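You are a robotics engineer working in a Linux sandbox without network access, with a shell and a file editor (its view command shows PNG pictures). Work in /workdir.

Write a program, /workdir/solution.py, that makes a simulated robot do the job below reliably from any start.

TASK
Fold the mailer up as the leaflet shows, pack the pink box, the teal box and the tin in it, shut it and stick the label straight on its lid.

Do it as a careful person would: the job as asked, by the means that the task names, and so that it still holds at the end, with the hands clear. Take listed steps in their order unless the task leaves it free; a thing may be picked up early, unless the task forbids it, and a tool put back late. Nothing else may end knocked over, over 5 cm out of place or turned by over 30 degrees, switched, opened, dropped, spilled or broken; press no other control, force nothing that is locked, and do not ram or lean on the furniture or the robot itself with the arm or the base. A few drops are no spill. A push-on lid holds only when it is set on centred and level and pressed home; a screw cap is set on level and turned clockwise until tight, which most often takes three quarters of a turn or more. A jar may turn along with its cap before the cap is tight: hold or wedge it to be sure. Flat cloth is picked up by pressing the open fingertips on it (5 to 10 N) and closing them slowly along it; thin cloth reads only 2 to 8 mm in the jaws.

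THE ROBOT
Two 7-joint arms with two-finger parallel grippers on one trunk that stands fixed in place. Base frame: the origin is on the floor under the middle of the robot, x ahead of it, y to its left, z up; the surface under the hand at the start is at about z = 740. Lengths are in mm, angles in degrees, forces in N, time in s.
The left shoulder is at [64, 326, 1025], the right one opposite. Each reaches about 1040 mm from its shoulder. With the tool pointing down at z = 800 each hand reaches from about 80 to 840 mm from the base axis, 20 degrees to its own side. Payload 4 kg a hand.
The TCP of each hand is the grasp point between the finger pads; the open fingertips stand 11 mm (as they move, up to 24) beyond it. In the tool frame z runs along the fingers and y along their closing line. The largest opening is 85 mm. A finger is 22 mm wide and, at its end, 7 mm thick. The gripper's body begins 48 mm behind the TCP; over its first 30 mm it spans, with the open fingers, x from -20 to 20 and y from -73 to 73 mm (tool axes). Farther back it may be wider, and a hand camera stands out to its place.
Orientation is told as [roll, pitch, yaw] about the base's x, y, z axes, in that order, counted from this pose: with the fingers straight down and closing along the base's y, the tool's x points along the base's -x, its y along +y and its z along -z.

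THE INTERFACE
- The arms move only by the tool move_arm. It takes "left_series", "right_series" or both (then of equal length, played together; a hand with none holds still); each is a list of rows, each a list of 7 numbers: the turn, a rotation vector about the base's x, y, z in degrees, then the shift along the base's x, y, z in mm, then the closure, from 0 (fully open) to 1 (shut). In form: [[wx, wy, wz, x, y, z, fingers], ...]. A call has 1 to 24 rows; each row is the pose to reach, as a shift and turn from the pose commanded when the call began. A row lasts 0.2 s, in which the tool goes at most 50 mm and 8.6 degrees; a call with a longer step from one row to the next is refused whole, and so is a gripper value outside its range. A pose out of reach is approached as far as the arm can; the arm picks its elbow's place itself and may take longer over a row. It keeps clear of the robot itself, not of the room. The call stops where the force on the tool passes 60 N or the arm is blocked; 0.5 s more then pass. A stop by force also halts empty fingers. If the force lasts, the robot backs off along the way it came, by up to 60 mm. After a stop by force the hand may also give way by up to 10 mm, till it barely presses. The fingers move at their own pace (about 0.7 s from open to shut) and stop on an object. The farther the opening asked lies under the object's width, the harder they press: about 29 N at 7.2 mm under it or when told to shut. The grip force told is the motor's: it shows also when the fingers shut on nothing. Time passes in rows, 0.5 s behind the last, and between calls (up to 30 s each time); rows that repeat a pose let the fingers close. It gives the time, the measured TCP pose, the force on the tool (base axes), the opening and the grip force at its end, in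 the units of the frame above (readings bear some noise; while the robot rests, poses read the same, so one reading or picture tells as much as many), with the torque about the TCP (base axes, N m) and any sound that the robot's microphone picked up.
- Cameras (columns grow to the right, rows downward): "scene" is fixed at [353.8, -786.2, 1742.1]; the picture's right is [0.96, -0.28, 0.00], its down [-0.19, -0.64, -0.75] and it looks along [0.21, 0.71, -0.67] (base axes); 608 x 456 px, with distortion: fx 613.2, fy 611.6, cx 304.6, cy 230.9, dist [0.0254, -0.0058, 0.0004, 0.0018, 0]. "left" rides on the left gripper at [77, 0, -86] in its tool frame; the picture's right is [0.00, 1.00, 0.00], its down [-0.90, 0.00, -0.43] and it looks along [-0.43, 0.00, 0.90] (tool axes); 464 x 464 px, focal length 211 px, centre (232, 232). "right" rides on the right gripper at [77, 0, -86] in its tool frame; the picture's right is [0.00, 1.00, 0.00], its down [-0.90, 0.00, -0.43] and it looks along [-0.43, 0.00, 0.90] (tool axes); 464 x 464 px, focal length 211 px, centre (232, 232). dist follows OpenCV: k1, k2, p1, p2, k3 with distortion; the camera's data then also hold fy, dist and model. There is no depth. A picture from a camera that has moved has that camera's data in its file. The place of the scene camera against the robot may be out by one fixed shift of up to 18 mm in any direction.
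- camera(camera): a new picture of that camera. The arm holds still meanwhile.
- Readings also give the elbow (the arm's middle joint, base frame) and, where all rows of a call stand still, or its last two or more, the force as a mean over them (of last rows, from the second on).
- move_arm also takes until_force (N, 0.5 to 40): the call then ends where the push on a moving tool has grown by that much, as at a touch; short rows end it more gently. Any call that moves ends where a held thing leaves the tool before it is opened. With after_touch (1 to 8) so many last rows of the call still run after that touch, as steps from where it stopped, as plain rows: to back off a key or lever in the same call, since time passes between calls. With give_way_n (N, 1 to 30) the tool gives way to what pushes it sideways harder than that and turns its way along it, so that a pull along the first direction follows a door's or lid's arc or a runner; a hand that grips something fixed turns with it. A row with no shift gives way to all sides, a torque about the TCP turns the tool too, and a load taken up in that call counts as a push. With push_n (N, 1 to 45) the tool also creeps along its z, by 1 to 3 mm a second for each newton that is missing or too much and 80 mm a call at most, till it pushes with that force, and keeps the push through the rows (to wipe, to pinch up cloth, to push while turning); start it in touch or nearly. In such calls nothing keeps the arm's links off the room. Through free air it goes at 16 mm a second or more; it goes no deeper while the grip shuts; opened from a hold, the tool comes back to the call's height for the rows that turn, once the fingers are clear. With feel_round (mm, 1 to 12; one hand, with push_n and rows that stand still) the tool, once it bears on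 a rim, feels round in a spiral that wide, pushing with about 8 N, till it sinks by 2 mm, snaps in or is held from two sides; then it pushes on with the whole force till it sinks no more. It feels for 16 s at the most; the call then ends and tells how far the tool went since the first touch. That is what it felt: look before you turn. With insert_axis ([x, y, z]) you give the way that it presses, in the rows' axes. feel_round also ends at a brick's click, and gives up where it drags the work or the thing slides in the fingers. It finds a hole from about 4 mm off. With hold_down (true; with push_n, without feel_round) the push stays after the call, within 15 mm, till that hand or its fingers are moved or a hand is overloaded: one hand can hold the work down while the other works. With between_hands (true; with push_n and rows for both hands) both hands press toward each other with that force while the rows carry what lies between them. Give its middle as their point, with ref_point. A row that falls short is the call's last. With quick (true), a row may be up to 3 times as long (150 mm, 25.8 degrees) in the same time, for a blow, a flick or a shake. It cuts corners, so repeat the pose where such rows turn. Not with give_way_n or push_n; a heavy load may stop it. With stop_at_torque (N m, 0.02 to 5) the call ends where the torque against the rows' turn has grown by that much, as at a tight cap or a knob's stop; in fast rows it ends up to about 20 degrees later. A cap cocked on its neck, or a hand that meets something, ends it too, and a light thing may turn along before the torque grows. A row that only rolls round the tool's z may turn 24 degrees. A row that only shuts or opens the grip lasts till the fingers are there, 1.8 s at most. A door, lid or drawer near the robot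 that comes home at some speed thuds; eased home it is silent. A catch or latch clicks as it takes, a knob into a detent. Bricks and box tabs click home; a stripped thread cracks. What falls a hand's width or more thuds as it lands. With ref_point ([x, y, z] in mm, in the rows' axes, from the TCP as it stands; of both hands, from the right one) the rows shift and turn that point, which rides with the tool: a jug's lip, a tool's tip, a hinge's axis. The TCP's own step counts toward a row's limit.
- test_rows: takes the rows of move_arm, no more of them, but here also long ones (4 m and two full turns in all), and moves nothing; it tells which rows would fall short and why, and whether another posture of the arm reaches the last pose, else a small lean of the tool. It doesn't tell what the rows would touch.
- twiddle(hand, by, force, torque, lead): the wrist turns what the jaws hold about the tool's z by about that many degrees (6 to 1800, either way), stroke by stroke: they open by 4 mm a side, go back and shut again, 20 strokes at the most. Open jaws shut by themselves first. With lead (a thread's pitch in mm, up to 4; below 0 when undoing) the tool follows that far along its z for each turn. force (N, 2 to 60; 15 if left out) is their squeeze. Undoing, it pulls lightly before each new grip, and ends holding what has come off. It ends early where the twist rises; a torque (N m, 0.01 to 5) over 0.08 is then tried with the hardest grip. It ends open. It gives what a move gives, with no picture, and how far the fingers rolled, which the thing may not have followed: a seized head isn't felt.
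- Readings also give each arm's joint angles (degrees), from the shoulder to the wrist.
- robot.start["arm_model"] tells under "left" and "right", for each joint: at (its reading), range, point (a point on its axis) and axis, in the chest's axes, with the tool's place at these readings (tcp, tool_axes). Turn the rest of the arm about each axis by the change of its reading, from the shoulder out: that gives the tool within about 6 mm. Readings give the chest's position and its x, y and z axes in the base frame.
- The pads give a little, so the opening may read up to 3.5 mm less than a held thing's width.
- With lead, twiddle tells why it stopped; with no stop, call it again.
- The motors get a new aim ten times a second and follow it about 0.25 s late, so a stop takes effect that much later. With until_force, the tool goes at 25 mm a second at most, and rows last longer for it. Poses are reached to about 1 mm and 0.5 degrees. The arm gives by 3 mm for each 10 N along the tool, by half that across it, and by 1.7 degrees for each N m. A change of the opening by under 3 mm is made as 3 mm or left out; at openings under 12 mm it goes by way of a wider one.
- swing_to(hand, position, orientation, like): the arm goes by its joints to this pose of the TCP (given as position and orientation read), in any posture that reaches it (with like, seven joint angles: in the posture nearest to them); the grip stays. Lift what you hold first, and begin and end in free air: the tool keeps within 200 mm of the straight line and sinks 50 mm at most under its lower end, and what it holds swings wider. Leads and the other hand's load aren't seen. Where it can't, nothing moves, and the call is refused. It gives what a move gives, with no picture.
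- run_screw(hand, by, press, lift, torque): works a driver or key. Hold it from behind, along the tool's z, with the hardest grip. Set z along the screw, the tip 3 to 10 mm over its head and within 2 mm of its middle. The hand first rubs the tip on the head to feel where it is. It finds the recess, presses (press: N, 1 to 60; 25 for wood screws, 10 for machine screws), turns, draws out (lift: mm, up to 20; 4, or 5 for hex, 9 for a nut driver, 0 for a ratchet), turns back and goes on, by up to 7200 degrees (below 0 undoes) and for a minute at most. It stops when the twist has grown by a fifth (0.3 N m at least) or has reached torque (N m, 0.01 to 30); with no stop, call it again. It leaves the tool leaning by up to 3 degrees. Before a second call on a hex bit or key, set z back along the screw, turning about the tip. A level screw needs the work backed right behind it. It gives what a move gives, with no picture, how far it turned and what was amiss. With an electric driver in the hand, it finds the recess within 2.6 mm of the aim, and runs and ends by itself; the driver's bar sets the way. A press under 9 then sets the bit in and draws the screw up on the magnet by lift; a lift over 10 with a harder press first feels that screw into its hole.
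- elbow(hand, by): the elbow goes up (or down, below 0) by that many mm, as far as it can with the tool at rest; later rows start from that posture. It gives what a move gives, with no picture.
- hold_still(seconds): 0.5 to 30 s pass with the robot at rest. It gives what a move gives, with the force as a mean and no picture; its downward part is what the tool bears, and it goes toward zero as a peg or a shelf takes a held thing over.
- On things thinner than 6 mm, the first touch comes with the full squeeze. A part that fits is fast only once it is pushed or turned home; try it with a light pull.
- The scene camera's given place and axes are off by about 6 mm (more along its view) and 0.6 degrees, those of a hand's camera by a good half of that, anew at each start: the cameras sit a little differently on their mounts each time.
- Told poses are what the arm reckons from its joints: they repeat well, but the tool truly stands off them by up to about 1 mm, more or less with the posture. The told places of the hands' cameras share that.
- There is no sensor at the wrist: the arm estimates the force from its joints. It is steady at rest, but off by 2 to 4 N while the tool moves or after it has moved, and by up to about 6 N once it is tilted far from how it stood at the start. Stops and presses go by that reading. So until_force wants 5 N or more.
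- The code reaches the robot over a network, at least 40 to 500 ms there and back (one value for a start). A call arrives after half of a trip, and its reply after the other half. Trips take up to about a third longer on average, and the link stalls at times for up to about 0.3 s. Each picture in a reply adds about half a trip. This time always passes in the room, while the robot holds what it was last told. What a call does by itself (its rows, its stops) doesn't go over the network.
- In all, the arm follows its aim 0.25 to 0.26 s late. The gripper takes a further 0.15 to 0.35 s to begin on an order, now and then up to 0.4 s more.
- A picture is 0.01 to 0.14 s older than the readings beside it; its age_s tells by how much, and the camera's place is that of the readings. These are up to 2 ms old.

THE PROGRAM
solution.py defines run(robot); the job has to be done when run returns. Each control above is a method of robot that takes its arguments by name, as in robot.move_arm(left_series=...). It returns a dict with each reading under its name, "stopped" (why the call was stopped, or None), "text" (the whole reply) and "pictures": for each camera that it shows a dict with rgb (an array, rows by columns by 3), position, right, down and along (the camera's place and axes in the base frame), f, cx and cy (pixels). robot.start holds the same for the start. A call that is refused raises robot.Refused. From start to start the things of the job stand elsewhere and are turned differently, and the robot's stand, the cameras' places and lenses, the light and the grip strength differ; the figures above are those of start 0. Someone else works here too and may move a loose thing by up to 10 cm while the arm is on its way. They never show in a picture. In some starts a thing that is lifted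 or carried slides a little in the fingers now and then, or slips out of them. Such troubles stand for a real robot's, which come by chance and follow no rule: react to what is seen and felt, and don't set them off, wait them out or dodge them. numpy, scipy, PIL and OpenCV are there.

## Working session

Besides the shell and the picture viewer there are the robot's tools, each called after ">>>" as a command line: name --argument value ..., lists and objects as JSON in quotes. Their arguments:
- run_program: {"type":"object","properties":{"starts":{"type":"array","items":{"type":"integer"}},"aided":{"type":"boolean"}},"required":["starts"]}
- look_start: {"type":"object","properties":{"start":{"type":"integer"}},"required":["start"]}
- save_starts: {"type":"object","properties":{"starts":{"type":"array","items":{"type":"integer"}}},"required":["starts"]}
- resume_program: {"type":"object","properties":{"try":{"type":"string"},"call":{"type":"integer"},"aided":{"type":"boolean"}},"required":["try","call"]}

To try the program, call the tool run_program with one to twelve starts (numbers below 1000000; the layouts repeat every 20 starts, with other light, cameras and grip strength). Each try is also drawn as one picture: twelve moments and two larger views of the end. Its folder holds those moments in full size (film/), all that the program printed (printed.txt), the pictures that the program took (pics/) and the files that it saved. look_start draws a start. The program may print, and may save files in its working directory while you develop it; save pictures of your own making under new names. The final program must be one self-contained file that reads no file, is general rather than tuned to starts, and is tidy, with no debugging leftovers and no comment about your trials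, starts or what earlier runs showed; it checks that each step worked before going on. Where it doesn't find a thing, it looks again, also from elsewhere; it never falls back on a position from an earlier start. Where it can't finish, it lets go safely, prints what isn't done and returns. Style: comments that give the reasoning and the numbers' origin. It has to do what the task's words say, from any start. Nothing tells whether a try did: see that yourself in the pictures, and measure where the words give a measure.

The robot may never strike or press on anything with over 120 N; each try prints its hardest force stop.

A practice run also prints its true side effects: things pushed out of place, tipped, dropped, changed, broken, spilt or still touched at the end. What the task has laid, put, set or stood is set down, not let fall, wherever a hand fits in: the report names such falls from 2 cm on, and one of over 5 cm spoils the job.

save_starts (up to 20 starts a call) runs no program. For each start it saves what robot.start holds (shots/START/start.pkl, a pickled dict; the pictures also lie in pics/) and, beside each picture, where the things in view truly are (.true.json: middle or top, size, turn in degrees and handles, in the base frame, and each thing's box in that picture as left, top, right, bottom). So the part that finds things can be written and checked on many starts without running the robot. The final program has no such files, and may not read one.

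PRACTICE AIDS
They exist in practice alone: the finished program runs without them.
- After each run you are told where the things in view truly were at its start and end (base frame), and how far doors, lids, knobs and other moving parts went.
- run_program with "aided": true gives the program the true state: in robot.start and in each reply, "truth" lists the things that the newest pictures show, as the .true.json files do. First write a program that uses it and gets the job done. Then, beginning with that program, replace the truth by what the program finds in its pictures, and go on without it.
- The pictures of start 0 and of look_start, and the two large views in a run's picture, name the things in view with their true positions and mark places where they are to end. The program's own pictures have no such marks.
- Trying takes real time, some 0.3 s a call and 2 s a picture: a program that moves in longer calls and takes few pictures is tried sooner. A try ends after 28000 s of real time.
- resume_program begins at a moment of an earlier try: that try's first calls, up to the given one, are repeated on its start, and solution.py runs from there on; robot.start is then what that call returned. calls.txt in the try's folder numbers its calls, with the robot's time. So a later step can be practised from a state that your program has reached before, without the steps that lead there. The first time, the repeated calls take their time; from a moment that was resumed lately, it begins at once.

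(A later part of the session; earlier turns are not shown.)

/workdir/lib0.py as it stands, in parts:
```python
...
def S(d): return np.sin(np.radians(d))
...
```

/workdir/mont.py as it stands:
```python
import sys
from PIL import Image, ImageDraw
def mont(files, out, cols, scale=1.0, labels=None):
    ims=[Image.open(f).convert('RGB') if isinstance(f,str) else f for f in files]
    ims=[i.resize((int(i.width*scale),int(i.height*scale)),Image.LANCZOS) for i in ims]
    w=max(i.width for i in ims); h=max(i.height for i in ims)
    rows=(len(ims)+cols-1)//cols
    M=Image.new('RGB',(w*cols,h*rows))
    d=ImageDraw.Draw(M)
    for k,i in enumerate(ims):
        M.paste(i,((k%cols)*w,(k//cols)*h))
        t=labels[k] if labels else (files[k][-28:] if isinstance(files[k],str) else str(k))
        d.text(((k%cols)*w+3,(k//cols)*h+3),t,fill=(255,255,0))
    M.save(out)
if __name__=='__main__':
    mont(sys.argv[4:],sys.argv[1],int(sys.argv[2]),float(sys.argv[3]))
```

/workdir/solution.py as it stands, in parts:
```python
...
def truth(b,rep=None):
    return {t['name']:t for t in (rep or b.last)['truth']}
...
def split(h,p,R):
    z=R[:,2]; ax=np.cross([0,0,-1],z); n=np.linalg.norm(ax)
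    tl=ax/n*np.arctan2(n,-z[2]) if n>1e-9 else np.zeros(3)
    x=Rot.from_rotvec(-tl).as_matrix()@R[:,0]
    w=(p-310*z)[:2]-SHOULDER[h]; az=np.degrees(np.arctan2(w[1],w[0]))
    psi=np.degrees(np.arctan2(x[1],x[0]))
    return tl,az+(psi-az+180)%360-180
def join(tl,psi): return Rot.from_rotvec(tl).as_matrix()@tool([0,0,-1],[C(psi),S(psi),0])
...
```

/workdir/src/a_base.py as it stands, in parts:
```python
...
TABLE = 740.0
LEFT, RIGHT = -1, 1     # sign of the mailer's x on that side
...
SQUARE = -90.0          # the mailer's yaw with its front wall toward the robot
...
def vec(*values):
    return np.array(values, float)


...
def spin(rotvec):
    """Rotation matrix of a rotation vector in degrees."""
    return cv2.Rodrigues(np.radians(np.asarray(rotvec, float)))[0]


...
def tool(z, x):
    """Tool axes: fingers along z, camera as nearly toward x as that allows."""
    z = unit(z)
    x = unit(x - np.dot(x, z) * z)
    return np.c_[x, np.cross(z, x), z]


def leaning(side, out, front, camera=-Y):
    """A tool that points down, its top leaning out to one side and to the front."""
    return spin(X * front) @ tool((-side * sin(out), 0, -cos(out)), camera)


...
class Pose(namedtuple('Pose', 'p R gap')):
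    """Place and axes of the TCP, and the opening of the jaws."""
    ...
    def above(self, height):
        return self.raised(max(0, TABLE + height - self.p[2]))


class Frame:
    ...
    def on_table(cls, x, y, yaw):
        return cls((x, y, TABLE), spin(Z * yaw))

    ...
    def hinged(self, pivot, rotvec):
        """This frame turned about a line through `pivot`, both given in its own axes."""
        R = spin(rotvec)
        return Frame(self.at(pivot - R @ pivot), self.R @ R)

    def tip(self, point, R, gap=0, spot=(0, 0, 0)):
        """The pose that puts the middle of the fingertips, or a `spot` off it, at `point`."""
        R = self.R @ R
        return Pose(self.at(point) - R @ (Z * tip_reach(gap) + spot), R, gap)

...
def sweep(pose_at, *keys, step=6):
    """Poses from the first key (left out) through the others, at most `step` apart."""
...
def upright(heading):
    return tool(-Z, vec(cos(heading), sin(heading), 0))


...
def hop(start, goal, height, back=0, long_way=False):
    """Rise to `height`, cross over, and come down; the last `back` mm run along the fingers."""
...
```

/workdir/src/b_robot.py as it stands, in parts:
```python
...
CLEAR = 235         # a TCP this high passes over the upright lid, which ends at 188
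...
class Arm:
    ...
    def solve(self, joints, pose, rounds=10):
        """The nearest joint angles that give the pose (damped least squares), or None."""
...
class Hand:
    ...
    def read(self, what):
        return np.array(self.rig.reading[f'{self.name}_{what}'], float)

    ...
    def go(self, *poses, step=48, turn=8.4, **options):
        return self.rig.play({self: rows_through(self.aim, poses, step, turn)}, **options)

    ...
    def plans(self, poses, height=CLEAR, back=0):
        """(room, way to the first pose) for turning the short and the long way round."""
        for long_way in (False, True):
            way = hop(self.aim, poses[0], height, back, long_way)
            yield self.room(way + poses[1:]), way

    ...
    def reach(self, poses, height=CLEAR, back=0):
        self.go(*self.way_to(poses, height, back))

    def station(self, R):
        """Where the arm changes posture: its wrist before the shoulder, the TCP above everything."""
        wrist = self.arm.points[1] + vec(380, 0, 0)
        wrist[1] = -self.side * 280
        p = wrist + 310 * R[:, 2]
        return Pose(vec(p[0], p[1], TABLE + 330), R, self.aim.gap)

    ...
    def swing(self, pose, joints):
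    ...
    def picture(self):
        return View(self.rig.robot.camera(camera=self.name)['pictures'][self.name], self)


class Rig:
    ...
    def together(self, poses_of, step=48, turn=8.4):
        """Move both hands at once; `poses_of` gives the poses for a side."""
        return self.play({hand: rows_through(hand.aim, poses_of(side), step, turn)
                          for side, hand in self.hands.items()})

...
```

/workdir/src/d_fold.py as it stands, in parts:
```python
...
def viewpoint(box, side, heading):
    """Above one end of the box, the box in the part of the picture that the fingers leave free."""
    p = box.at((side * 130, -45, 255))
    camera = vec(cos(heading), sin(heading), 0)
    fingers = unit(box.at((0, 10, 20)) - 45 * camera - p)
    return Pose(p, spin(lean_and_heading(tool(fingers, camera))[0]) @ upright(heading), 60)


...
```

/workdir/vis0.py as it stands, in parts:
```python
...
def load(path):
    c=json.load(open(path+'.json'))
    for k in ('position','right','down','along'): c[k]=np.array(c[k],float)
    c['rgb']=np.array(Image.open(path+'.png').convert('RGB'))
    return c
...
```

View /workdir/v/m1.png

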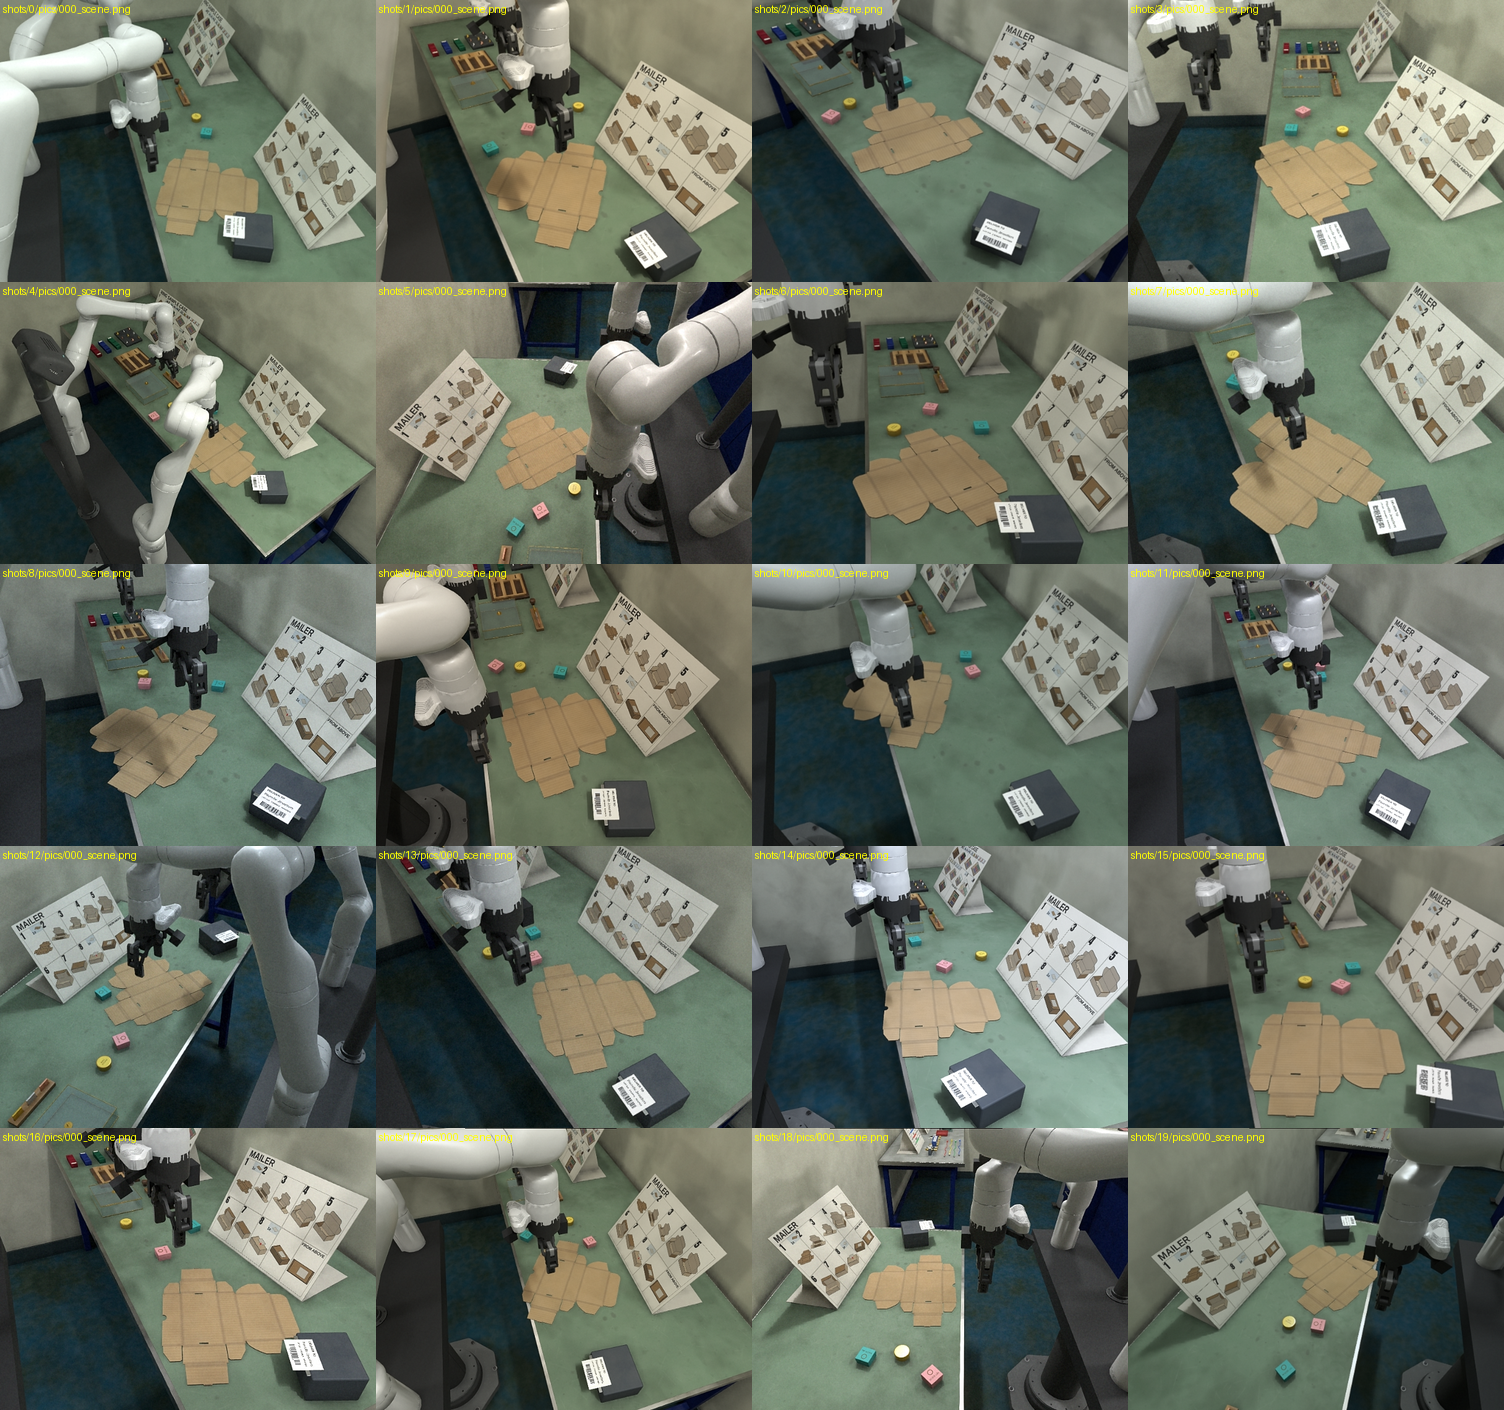

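```bash
cd /workdir; cat > lay.py <<'E'
import json,glob,pickle,numpy as np
def things(s):
    T={}
    for f in glob.glob(f'/workdir/shots/{s}/pics/*.true.json'):
        for t in json.load(open(f))['things']: T[t['name']]=t
    return T
if __name__=='__main__':
    names=set()
    for s in range(20):
        T=things(s); names|=set(T)
        f=lambda n:(tuple(int(v) for v in T[n]['centre'][:2])+(int(T[n]['yaw']),)) if n in T else None
        st=pickle.load(open(f'shots/{s}/start.pkl','rb'))
        print(s,f('mailer'),f('pink box'),f('teal box'),f('tin'),f('label'),np.round(st['left_position']).astype(int),np.round(st['right_position']).astype(int))
    print([n for n in names if not n.startswith('mailer')])
E
python3 lay.py; python3 -c "
import pickle;s=pickle.load(open('/workdir/shots/3/start.pkl','rb'));print(s.keys());print(s['text'][:600]); print(s['arm_model']['left']['range'])"
```

```text
0 (606, 66, -116) (514, 333, 168) (752, 320, -117) (744, 431, 116) (670, -181, -114) [ 459  291 1033] [ 452  -84 1068]
1 (535, -51, 49) (531, 247, -129) (380, 207, 8) (755, 283, -36) (570, -342, -90) [ 487  241 1040] [ 430 -163 1074]
2 (622, 16, -10) (456, 276, -67) (755, 316, 1) (538, 311, 107) (543, -398, -62) [ 508  318 1050] [ 434 -151 1078]
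3 (622, -18, -62) (637, 343, -137) (595, 220, 83) (772, 206, -139) (684, -298, -76) [ 527  246 1022] [ 444 -120 1066]
4 (565, -38, -178) (448, 281, 91) (720, 140, 52) (565, 289, 179) (569, -350, -126) [562 305 978] [ 441 -129 1046]
5 (597, 107, -145) (592, 330, -145) (666, 384, -28) (482, 245, 82) (529, -360, -113) [ 434  380 1054] [ 373  -49 1065]
6 (663, 52, 107) (662, 356, -25) (792, 213, 173) (535, 251, 46) (730, -201, -99) [ 433  329 1064] [ 436 -147 1055]
7 (628, -142, 118) (622, 131, -48) (519, 205, -46) (549, 333, -123) (683, -405, -104) [ 500  211 1051] [ 537 -230  985]
8 (496, -62, 39) (512, 279, -24) (751, 175, -126) (521, 351, 175) (625, -394, -59) [ 473  268 1039] [ 496 -223 1007]
9 (627, -57, -85) (533, 268, 130) (754, 178, -117) (618, 244, -143) (741, -336, -104) [ 510  186 1008] [ 502 -208 1017]
10 (628, 147, 61) (844, 204, 7) (853, 294, -22) (638, 408, 116) (744, -327, -88) [ 436  325 1051] [ 532 -109  987]
11 (609, 4, 141) (760, 379, -128) (728, 299, -11) (627, 429, -160) (641, -356, -55) [ 460  288 1077] [536 -89 994]
12 (585, 36, -120) (586, 280, 144) (764, 126, -19) (584, 374, -92) (476, -314, -121) [ 487  242 1070] [ 511 -185 1032]
13 (636, -76, -111) (657, 170, -7) (722, 283, -92) (548, 275, 72) (580, -386, -95) [507 196 995] [ 440 -131 1077]
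14 (584, -49, -100) (716, 134, -50) (654, 346, 8) (869, 175, 27) (603, -409, -75) [ 478  257 1001] [ 521 -153  986]
15 (579, -150, -108) (760, 70, -58) (834, 167, 173) (669, 129, 115) (773, -397, -120) [516 166 990] [ 488 -241 1003]
16 (603, -157, -113) (615, 128, 86) (767, 229, 98) (566, 347, 155) (709, -400, -114) [ 524  143 1022] [ 509 -190 1050]
17 (581, -15, -123) (765, 114, -80) (520, 228, -139) (724, 270, 19) (579, -416, -95) [528 298 995] [ 520 -158 1028]
18 (630, -2, -86) (584, 373, -131) (775, 326, -16) (676, 306, -158) (673, -331, -74) [ 473  268 1022] [ 440 -133 1044]
19 (622, -50, -116) (642, 189, -85) (687, 360, -120) (738, 207, 164) (664, -349, -69) [ 481  253 1069] [ 507 -196  985]
['label', 'tin', 'clear hood', 'rose gold name plate', 'teal box', 'yellow gold name plate', 'slotted strip', 'pink box', 'white gold name plate', 'label feeder']
dict_keys(['stopped', 'text', 't', 'left_position', 'left_orientation', 'left_contact_force', 'left_ft_torque', 'left_finger_gap', 'left_grasp_force', 'left_joint angles', 'left_elbow', 'right_position', 'right_orientation', 'right_contact_force', 'right_ft_torque', 'right_finger_gap', 'right_grasp_force', 'right_joint angles', 'right_elbow', 'chest position', 'chest axes', 'pictures', 'arm_model'])
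t: 0.0
left_position: [526.6, 245.8, 1021.8]
left_orientation: [0.0, 0.0, 0.1]
left_contact_force: [0.0, 0.0, 0.0]
left_ft_torque: [0.0, 0.0, 0.0]
left_finger_gap: 85.0
left_grasp_force: 0.1
left_joint angles: [-27.3, 41.9, -73.6, 79.2, 39.9, 87.3, 136.6]
left_elbow: [301.0, 466.1, 1341.9]
right_position: [444.0, -119.8, 1066.0]
right_orientation: [0.0, 0.0, 0.0]
right_contact_force: [0.0, 0.0, 0.0]
right_ft_torque: [0.0, 0.0, 0.0]
right_finger_gap: 85.0
right_grasp_force: 0.0
right_joint angles: [3.0, 21.9, -38.2, 80.5, 13.4, 82.2, 139.0]
right_elbow: [212.6, -329.1, 1416.9]
chest position: [
[[-175.0, 175.0], [-126.0, 126.0], [-175.0, 175.0], [2.0, 145.0], [-175.0, 175.0], [-117.0, 117.0], [-175.0, 175.0]]
```

```bash
cd /workdir; python3 mont.py v/m2.png 5 0.6 shots/{0,1,3,5,6}/pics/000_right.png shots/{12,15,16,18,19}/pics/000_right.png  shots/{0,1,3,5,6}/pics/000_left.png
```

```text
(no output)
```

View /workdir/v/m2.png

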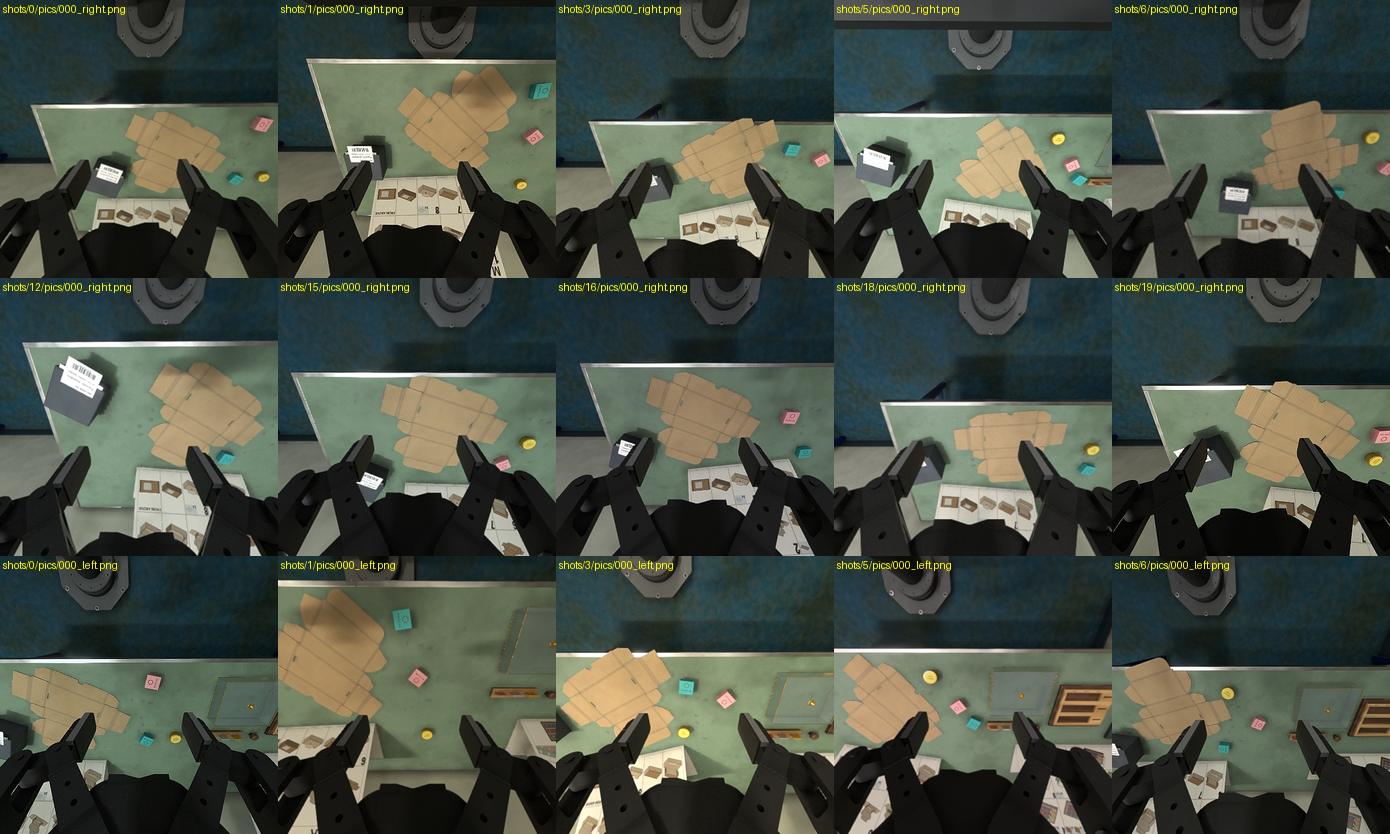

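```bash
cd /workdir; cat > src/z_tools.py <<'E'


# ---- development only
import pickle
SHOTS = []
TRUTH = {}
JN = {'front wall': 'FW', 'back wall': 'BW', 'lid': 'lid'}

def note_truth(rep):
    for t in rep.get('truth') or []:
        TRUTH[t['name']] = t

def true_box():
    t = TRUTH['mailer']
    return Frame.on_table(t['centre'][0], t['centre'][1], t['yaw'])

def true_str():
    t = TRUTH['mailer']
    short = lambda n: ''.join(w[0] for w in n.split()[1:])
    return f"{t['centre'][0]:.0f},{t['centre'][1]:.0f},{t['yaw']:.0f} " + ' '.join(
        f"{short(n)}={v['now']:.0f}" for n, v in TRUTH.items() if n.startswith('mailer ') and abs(v.get('now', 0)) > 3)

class Spy:
    """Records pictures with the truth."""
    def __init__(self, robot):
        self.r, self.start, self.Refused, self.tag = robot, robot.start, robot.Refused, 'start'
        note_truth(robot.start)
        for c in ('left', 'right'):
            if c in robot.start.get('pictures', {}):
                SHOTS.append(dict(tag='start', cam=c, pic=robot.start['pictures'][c], truth=dict(TRUTH)))
    def __getattr__(self, name):
        f = getattr(self.r, name)
        def call(**kw):
            rep = f(**kw)
            note_truth(rep)
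            if name == 'camera':
                SHOTS.append(dict(tag=self.tag, cam=kw['camera'], pic=rep['pictures'][kw['camera']], truth=dict(TRUTH),
                                  seen=[t['name'] for t in rep.get('truth') or []]))
            return rep
        return call
    def save(self):
        pickle.dump(SHOTS, open('shots.pkl', 'wb'))
E
mkdir -p exp2; cat > exp2/s1.py <<'E'

class View:
    def __init__(self, picture, hand): pass

def run(robot):
    robot = Spy(robot)
    try: work(robot)
    finally: robot.save()

def work(robot):
    rig = Rig(robot); H = rig.hands
    rig.together(lambda s: [H[s].aim.above(330)])
    for s, h in H.items():
        st = h.station(upright(0))
        q = h.arm.solve(vec(-19, 21, -44, 82, 15, 83, -25), st, 60)
        print(h.name, h.swing(st, q), h.read('joint angles'), rig.reading['t'])
    robot.tag = 'station'
    for h in H.values(): h.picture()
    robot.tag = 'far'
    rig.together(lambda s: [Pose(vec(600, -s*260, 1080), spin(-Y*10) @ upright(0), 85)])
    for h in H.values(): h.picture()
    b = true_box(); c = b.at((0, 45, 0)); sq = Frame.on_table(min(c[0], 640), c[1], SQUARE)
    robot.tag = 'calib'
    for k in (0, 90, 180):
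        rig.together(lambda s: hop(H[s].aim, viewpoint(sq, s, -s*k*0.999), CLEAR))
        for h in H.values(): h.picture(); print(k, h.name, h.read('joint angles'))
    robot.tag = 'item'
    for n in ('pink box', 'teal box', 'tin'):
        if n not in TRUTH: continue
        p = vec(*TRUTH[n]['centre'])
        try:
            H[LEFT].reach([Pose(vec(min(p[0], 740), p[1], TABLE + 130), spin(-Y*12) @ upright(180), 66)], 200); H[LEFT].picture()
        except Trouble as e: print(n, e)
    H[LEFT].go(H[LEFT].aim.above(300), Pose(vec(450, 330, 1060), H[LEFT].aim.R, 66))
    robot.tag = 'label'
    t = TRUTH['label']; L = Frame.on_table(t['centre'][0], t['centre'][1], t['yaw'])
    try:
        H[RIGHT].reach([L.tip((0, -30, 180), leaning(RIGHT, 0, 15), 85)], 250); H[RIGHT].picture()
    except Trouble as e: print('label', e)
    h = H[RIGHT]; robot.tag = 'drag'
    for (x, gap, turn, press) in ((0, 84, 30, 7), (0, 84, -30, 4), (118, 76, 30, 6), (118, 76, -30, 3)):
        b = true_box()
        cam = Y if x == 0 else X
        best = None
        for sg in (1, -1):
            for sx in (1, -1):
                at = lambda a, z: b.hinged(vec(sx*x, 0, 0), Z*a).tip((sx*x, 0, 3 + z), tool(-Z, sg*cam), gap)
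                room = max(r for r, w in h.plans([at(0, 10)] + sweep(lambda a: at(a, 0), 0, turn)))
                score = min(room, 30) - 100*(at(0, 0).p[0] < 560 and x > 0)
                if best is None or score > best[0]: best = (score, sg, sx)
        _, sg, sx = best
        at = lambda a, z: b.hinged(vec(sx*x, 0, 0), Z*a).tip((sx*x, 0, 3 + z), tool(-Z, sg*cam), gap)
        s0 = true_str()
        h.reach([at(0, 10)], 120); f0 = h.read('contact_force')
        h.go(at(0, -press), at(0, -press), step=6); f1 = h.read('contact_force')
        h.go(*sweep(lambda a: at(a, -press), 0, turn, step=5)); f2 = h.read('contact_force')
        h.go(at(turn, 200)); h.picture()
        print(x, turn, press, 'F', (f1-f0).round(), (f2-f0).round(), s0, '->', true_str())
    print(rig.reading['t'])
E
cat src/a_base.py src/b_robot.py src/d_fold.py src/z_tools.py exp2/s1.py > solution.py
```

```text
(no output)
```

>>> run_program --starts '[1,6,15]' --aided true

```text
start 1: the program ran to its end; ended at 88 s after 49 calls; force stops 0; side effects: none; picture: runs/052_start1/film.png
truly, at the start (base frame, mm): mailer middle [535.0, -51.0, 741.0], turned 49.0 degrees; pink box middle [531.0, 247.0, 752.0], turned -129.0 degrees; mailer inside top [532.0, -48.0, 743.0], turned 49.0 degrees; teal box middle [380.0, 207.0, 752.0], turned 8.0 degrees; tin middle [755.0, 283.0, 750.0], turned -36.0 degrees; label middle [570.0, -342.0, 816.0], turned -90.0 degrees; mailer right lid wing middle [489.0, 121.0, 741.0], turned to 0.0 degrees (shut 90.0, open 0.0); mailer left wall top middle [439.0, -161.0, 741.0], turned to 0.0 degrees (shut 90.0, open 0.0); mailer left inner wall middle [421.0, -181.0, 741.0], turned to 0.0 degrees (shut 90.0, open 0.0); mailer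 left outer wall middle [457.0, -140.0, 741.0], turned to -0.0 degrees (shut 90.0, open 0.0); mailer left back ear middle [407.0, -87.0, 741.0], turned to 0.0 degrees (shut 90.0, open 0.0); mailer left front ear middle [516.0, -182.0, 741.0], turned to -0.0 degrees (shut 90.0, open 0.0); mailer right back ear middle [553.0, 81.0, 741.0], turned to 0.0 degrees (shut 90.0, open 0.0); mailer tuck flap middle [373.0, 91.0, 741.0], turned to -0.0 degrees (shut 90.0, open 0.0); mailer lid middle [424.0, 46.0, 741.0], turned to -0.0 degrees (shut 90.0, open 0.0); mailer left lid wing middle [358.0, -29.0, 741.0], turned to 0.0 degrees (shut 90.0, open 0.0)
truly, at the end (base frame, mm): mailer middle [541.0, -60.0, 742.0], turned 53.0 degrees; pink box middle [531.0, 247.0, 752.0], turned -129.0 degrees; mailer inside top [538.0, -57.0, 743.0], turned 53.0 degrees; teal box middle [380.0, 207.0, 752.0], turned 8.0 degrees; tin middle [755.0, 283.0, 750.0], turned -36.0 degrees; label middle [570.0, -342.0, 816.0], turned -90.0 degrees; mailer right outer wall middle [612.0, 35.0, 742.0], turned to 0.0 degrees (shut 90.0, open 0.0); mailer right wall top middle [628.0, 57.0, 742.0], turned to 0.2 degrees (shut 90.0, open 0.0); mailer right inner wall middle [644.0, 79.0, 742.0], turned to -0.0 degrees (shut 90.0, open 0.0); mailer right back ear middle [549.0, 73.0, 742.0], turned to 0.1 degrees (shut 90.0, open 0.0); mailer right front ear middle [666.0, -14.0, 742.0], turned to 0.0 degrees (shut 90.0, open 0.0); mailer back wall middle [482.0, -15.0, 742.0], turned to 0.0 degrees (shut 90.0, open 0.0); mailer front wall middle [600.0, -104.0, 742.0], turned to 0.1 degrees (shut 90.0, open 0.0); mailer right lid wing middle [482.0, 108.0, 742.0], turned to 0.1 degrees (shut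 90.0, open 0.0); mailer lid middle [424.0, 28.0, 742.0], turned to -0.0 degrees (shut 90.0, open 0.0); leaflet middle [819.0, -116.0, 873.0], turned -87.0 degrees
truly, parts that move: mailer right lid wing turns from 90 (shut) to 0 (open) degrees: 0 at the start, 0 to 0.1 on the way, 0.1 at the end; mailer left wall top turns from 90 (shut) to 0 (open) degrees: 0 at the start, 0 to 0 on the way, -0 at the end; mailer left inner wall turns from 90 (shut) to 0 (open) degrees: 0 at the start, 0 to 0 on the way, 0 at the end; mailer left outer wall turns from 90 (shut) to 0 (open) degrees: -0 at the start, -0 to 0.1 on the way, 0 at the end; mailer left back ear turns from 90 (shut) to 0 (open) degrees: 0 at the start, 0 to 0 on the way, 0 at the end; mailer left front ear turns from 90 (shut) to 0 (open) degrees: -0 at the start, -0 to -0 on the way, 0 at the end; mailer right back ear turns from 90 (shut) to 0 (open) degrees: 0 at the start, 0 to 0.1 on the way, 0.1 at the end; mailer tuck flap turns from 90 (shut) to 0 (open) degrees: -0 at the start, -0 to -0 on the way, -0 at the end
left True [-25.   14.1 -41.5  89.7   9.6  79.8 -17.3] 10.8
right True [-25.9  14.2 -42.5  89.8   9.6  79.8 -17.3] 19.7
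0 left [-28.6  26.2 -55.3 103.   -5.9  48.2 -17.6]
0 right [-35.2  25.3 -55.  103.9  -8.1  50.9 -10.6]
90 left [ 13.6  13.    8.8 115.8 -53.   48.5 -59.8]
90 right [  6.8  12.9   9.2 115.8 -51.1  53.2 -55.3]
180 left [  80.5   16.5   80.2  122.8  -63.6   47.5 -141.2]
180 right [  74.8   15.    82.   124.1  -62.1   51.1 -135.6]
0 30 7 F [ 1.  1. 10.] [2. 0. 7.] 535,-51,49  -> 533,-51,49 
0 -30 4 F [-1.  2.  6.] [0. 1. 7.] 533,-51,49  -> 533,-50,49 
118 30 6 F [-3. -1.  7.] [0. 2. 6.] 533,-50,49  -> 550,-68,60 
118 -30 3 F [-1. -3.  4.] [ 1. -3.  5.] 550,-68,60  -> 541,-60,53 
88.0

start 6: the program crashed; ended at 69 s after 35 calls; force stops 0; side effects: none; picture: runs/052_start6/film.png
truly, at the start (base frame, mm): mailer middle [663.0, 52.0, 741.0], turned 107.0 degrees; pink box middle [662.0, 356.0, 752.0], turned -25.0 degrees; mailer inside top [659.0, 51.0, 743.0], turned 107.0 degrees; teal box middle [792.0, 213.0, 752.0], turned 173.0 degrees; tin middle [535.0, 251.0, 750.0], turned 46.0 degrees; label middle [730.0, -201.0, 816.0], turned -99.0 degrees; mailer left lid wing middle [551.0, -86.0, 741.0], turned to 0.0 degrees (shut 90.0, open 0.0); mailer tuck flap middle [457.0, -11.0, 741.0], turned to -0.0 degrees (shut 90.0, open 0.0); mailer lid middle [523.0, 9.0, 741.0], turned to -0.0 degrees (shut 90.0, open 0.0); mailer left back ear middle [626.0, -75.0, 741.0], turned to 0.0 degrees (shut 90.0, open 0.0); mailer right inner wall middle [612.0, 217.0, 741.0], turned to 0.0 degrees (shut 90.0, open 0.0); mailer back wall middle [592.0, 30.0, 741.0], turned to -0.0 degrees (shut 90.0, open 0.0); mailer right back ear middle [561.0, 137.0, 741.0], turned to 0.0 degrees (shut 90.0, open 0.0); mailer right wall top middle [620.0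, 192.0, 741.0], turned to 0.0 degrees (shut 90.0, open 0.0); mailer right lid wing middle [493.0, 104.0, 741.0], turned to 0.0 degrees (shut 90.0, open 0.0); mailer right outer wall middle [628.0, 165.0, 741.0], turned to -0.0 degrees (shut 90.0, open 0.0)
truly, at the end (base frame, mm): mailer middle [662.0, 52.0, 742.0], turned 108.0 degrees; pink box middle [662.0, 356.0, 752.0], turned -25.0 degrees; mailer inside top [659.0, 51.0, 743.0], turned 108.0 degrees; teal box middle [792.0, 213.0, 752.0], turned 173.0 degrees; tin middle [535.0, 251.0, 750.0], turned 46.0 degrees; label middle [730.0, -201.0, 816.0], turned -99.0 degrees; mailer back wall middle [592.0, 29.0, 742.0], turned to 0.0 degrees (shut 90.0, open 0.0); mailer front wall middle [733.0, 74.0, 742.0], turned to 0.1 degrees (shut 90.0, open 0.0); mailer left outer wall middle [698.0, -61.0, 742.0], turned to 0.2 degrees (shut 90.0, open 0.0); mailer right outer wall middle [626.0, 164.0, 742.0], turned to 0.1 degrees (shut 90.0, open 0.0); mailer left back ear middle [627.0, -76.0, 742.0], turned to 0.1 degrees (shut 90.0, open 0.0); mailer right back ear middle [559.0, 136.0, 742.0], turned to 0.1 degrees (shut 90.0, open 0.0); mailer left front ear middle [765.0, -32.0, 742.0], turned to 0.1 degrees (shut 90.0, open 0.0); mailer right front ear middle [698.0, 180.0, 742.0], turned to 0.1 degrees (shut 90.0, open 0.0); mailer left wall top middle [707.0, -87.0, 742.0], turned to -0.0 degrees (shut 90.0, open 0.0); mailer right wall top middle [618.0, 191.0, 742.0], turned to -0.0 degrees (shut 90.0, open 0.0)
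truly, parts that move: mailer left lid wing turns from 90 (shut) to 0 (open) degrees: 0 at the start, 0 to 0 on the way, 0 at the end; mailer tuck flap turns from 90 (shut) to 0 (open) degrees: -0 at the start, -0 to -0 on the way, -0 at the end; mailer lid turns from 90 (shut) to 0 (open) degrees: -0 at the start, -0 to -0 on the way, -0 at the end; mailer left back ear turns from 90 (shut) to 0 (open) degrees: 0 at the start, 0 to 0.1 on the way, 0.1 at the end; mailer right inner wall turns from 90 (shut) to 0 (open) degrees: 0 at the start, 0 to 0 on the way, 0 at the end; mailer back wall turns from 90 (shut) to 0 (open) degrees: -0 at the start, -0 to -0 on the way, 0 at the end; mailer right back ear turns from 90 (shut) to 0 (open) degrees: 0 at the start, 0 to 0.1 on the way, 0.1 at the end; mailer right wall top turns from 90 (shut) to 0 (open) degrees: 0 at the start, 0 to 0 on the way, -0 at the end
left True [-27.   14.  -44.   90.1  10.   80.  -17.7] 10.0
right True [-25.5  14.2 -42.1  89.6   9.6  79.8 -17.2] 18.8
0 left [-26.   39.1 -48.9  81.2   1.   60.9 -14.1]
0 right [-17.   40.2 -49.5  79.5   4.3  57.9 -23.1]
90 left [  6.7  26.6  13.4  94.8 -50.7  61.1 -58.7]
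90 right [ 15.9  27.   13.1  94.1 -51.8  55.7 -65.8]
180 left [  40.    26.    52.8  104.2  -63.7   58.1 -137.6]
180 right [  56.6   32.1   65.4  102.8  -70.7   60.2 -142.9]
Traceback (most recent call last):
  File "solution.py", line 735, in run
    try: work(robot)
         ~~~~^^^^^^^
  File "solution.py", line 785, in work
    h.go(at(turn, 200)); h.picture()
    ~~~~^^^^^^^^^^^^^^^
  File "solution.py", line 280, in go
    return self.rig.play({self: rows_through(self.aim, poses, step, turn)}, **options)
           ~~~~~~~~~~~~~^^^^^^^^^^^^^^^^^^^^^^^^^^^^^^^^^^^^^^^^^^^^^^^^^^^^^^^^^^^^^^
  File "solution.py", line 381, in play
    return self.play(rows, **options)
           ~~~~~~~~~^^^^^^^^^^^^^^^^^
  File "solution.py", line 384, in play
    raise Trouble(stopped or 'a pose was out of reach')
<run_path>.Trouble: a pose was out of reach

start 15: the program ran to its end; ended at 111 s after 53 calls; force stops 0; side effects: none; picture: runs/052_start15/film.png
truly, at the start (base frame, mm): mailer middle [579.0, -150.0, 741.0], turned -108.0 degrees; pink box middle [760.0, 70.0, 752.0], turned -58.0 degrees; mailer inside top [583.0, -152.0, 743.0], turned -108.0 degrees; teal box middle [834.0, 167.0, 752.0], turned 173.0 degrees; tin middle [669.0, 129.0, 750.0], turned 115.0 degrees; label middle [773.0, -397.0, 816.0], turned -120.0 degrees; mailer right front ear middle [475.0, -233.0, 741.0], turned to -0.0 degrees (shut 90.0, open 0.0); mailer right outer wall middle [542.0, -262.0, 741.0], turned to -0.0 degrees (shut 90.0, open 0.0); mailer right wall top middle [533.0, -289.0, 741.0], turned to 0.0 degrees (shut 90.0, open 0.0); mailer right inner wall middle [525.0, -315.0, 741.0], turned to 0.0 degrees (shut 90.0, open 0.0); mailer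 front wall middle [509.0, -127.0, 741.0], turned to 0.0 degrees (shut 90.0, open 0.0); mailer right back ear middle [613.0, -279.0, 741.0], turned to 0.0 degrees (shut 90.0, open 0.0); mailer left front ear middle [545.0, -22.0, 741.0], turned to -0.0 degrees (shut 90.0, open 0.0); mailer left inner wall middle [633.0, 14.0, 741.0], turned to 0.0 degrees (shut 90.0, open 0.0); mailer back wall middle [650.0, -174.0, 741.0], turned to -0.0 degrees (shut 90.0, open 0.0); mailer left wall top middle [625.0, -12.0, 741.0], turned to 0.0 degrees (shut 90.0, open 0.0)
truly, at the end (base frame, mm): mailer middle [617.0, -158.0, 742.0], turned -105.0 degrees; pink box middle [760.0, 70.0, 752.0], turned -58.0 degrees; mailer inside top [621.0, -159.0, 743.0], turned -105.0 degrees; teal box middle [834.0, 167.0, 752.0], turned 173.0 degrees; tin middle [669.0, 129.0, 750.0], turned 115.0 degrees; label middle [773.0, -397.0, 816.0], turned -120.0 degrees; mailer right outer wall middle [587.0, -272.0, 742.0], turned to 0.0 degrees (shut 90.0, open 0.0); mailer right wall top middle [580.0, -299.0, 742.0], turned to 0.0 degrees (shut 90.0, open 0.0); mailer right inner wall middle [573.0, -325.0, 742.0], turned to -0.0 degrees (shut 90.0, open 0.0); mailer right back ear middle [659.0, -284.0, 742.0], turned to 0.0 degrees (shut 90.0, open 0.0); mailer right front ear middle [519.0, -246.0, 742.0], turned to 0.0 degrees (shut 90.0, open 0.0); mailer front wall middle [546.0, -139.0, 742.0], turned to 0.4 degrees (shut 90.0, open 0.0); mailer back wall middle [689.0, -177.0, 741.0], turned to 0.0 degrees (shut 90.0, open 0.0); mailer right lid wing middle [734.0, -292.0, 742.0], turned to 0.1 degrees (shut 90.0, open 0.0); mailer lid middle [759.0, -195.0, 742.0], turned to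 0.0 degrees (shut 90.0, open 0.0); mailer left outer wall middle [648.0, -44.0, 742.0], turned to -0.0 degrees (shut 90.0, open 0.0)
truly, parts that move: mailer right front ear turns from 90 (shut) to 0 (open) degrees: -0 at the start, -0 to -0 on the way, 0 at the end; mailer right outer wall turns from 90 (shut) to 0 (open) degrees: -0 at the start, -0 to 0.4 on the way, 0 at the end; mailer right wall top turns from 90 (shut) to 0 (open) degrees: 0 at the start, 0 to 0 on the way, 0 at the end; mailer right inner wall turns from 90 (shut) to 0 (open) degrees: 0 at the start, 0 to 0 on the way, -0 at the end; mailer front wall turns from 90 (shut) to 0 (open) degrees: 0 at the start, 0 to 0.4 on the way, 0.4 at the end; mailer right back ear turns from 90 (shut) to 0 (open) degrees: 0 at the start, 0 to 0 on the way, 0 at the end; mailer left front ear turns from 90 (shut) to 0 (open) degrees: -0 at the start, -0 to 0.1 on the way, 0.1 at the end; mailer left inner wall turns from 90 (shut) to 0 (open) degrees: 0 at the start, 0 to 0 on the way, -0 at the end
left True [-25.4  14.1 -42.1  89.8   9.7  79.7 -17.3] 10.1
right True [-24.9  13.5 -41.1  90.2   9.3  79.6 -16.8] 19.3
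0 left [  0.3  44.2 -45.7  70.5   7.8  57.1 -35. ]
0 right [-38.9  41.4 -49.3  77.6   1.1  69.6  -1.7]
90 left [ 30.1  31.2  13.8  87.3 -51.7  49.4 -79.2]
90 right [ -7.1  29.7  16.4  90.  -48.9  72.6 -48.3]
180 left [  71.4   45.5   77.6   94.   -80.1   66.2 -156.5]
180 right [  16.4   25.3   43.4  101.6  -58.7   64.4 -127.7]
0 30 7 F [-1. -1. 14.] [ 1.  1. 14.] 579,-150,-108  -> 579,-150,-108 
0 -30 4 F [-1. -0.  5.] [-1. -0.  6.] 579,-150,-108  -> 578,-150,-108 
118 30 6 F [-0.  1.  6.] [0. 3. 7.] 578,-150,-108  -> 601,-159,-97 
118 -30 3 F [-2. -2.  3.] [-2. -0.  4.] 601,-159,-97  -> 617,-158,-105 
110.4
```

```bash
ls /workdir/runs | tail -3; ls /workdir/runs/052*
```

```text
052_start1
052_start15
052_start6
/workdir/runs/052_start1:
calls.txt
film
film.png
pics
printed.txt
shots.pkl
solution.py

/workdir/runs/052_start15:
calls.txt
film
film.png
pics
printed.txt
shots.pkl
solution.py

/workdir/runs/052_start6:
calls.txt
film
film.png
pics
printed.txt
shots.pkl
solution.py
```

```bash
cd /workdir; ls runs/052_start15/pics/*.png | tr '\n' ' '; python3 mont.py v/m1.png 4 0.85 $(ls runs/052_start15/pics/*.png | head -14); python3 -c "
import pickle;S=pickle.load(open('/workdir/runs/052_start15/shots.pkl','rb'));p=S[5]['pic'];print({k:v for k,v in p.items() if k!='rgb'})"
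```

```text
runs/052_start15/pics/000_left.png runs/052_start15/pics/000_right.png runs/052_start15/pics/000_scene.png runs/052_start15/pics/006_left.png runs/052_start15/pics/007_right.png runs/052_start15/pics/009_left.png runs/052_start15/pics/010_right.png runs/052_start15/pics/013_left.png runs/052_start15/pics/014_right.png runs/052_start15/pics/016_left.png runs/052_start15/pics/017_right.png runs/052_start15/pics/020_left.png runs/052_start15/pics/021_right.png runs/052_start15/pics/026_left.png runs/052_start15/pics/029_left.png runs/052_start15/pics/031_left.png runs/052_start15/pics/038_right.png runs/052_start15/pics/047_right.png runs/052_start15/pics/055_right.png runs/052_start15/pics/061_right.png runs/052_start15/pics/067_right.png {'position': array([ 661.3, -260.1, 1177.7]), 'right': array([-0.0031, -1.    , -0.0047]), 'down': array([-0.9611,  0.0017,  0.2762]), 'along': array([-0.2762,  0.0054, -0.9611]), 'f': 210.9, 'cx': 232.0, 'cy': 232.0, 'age_s': 0.024}
```

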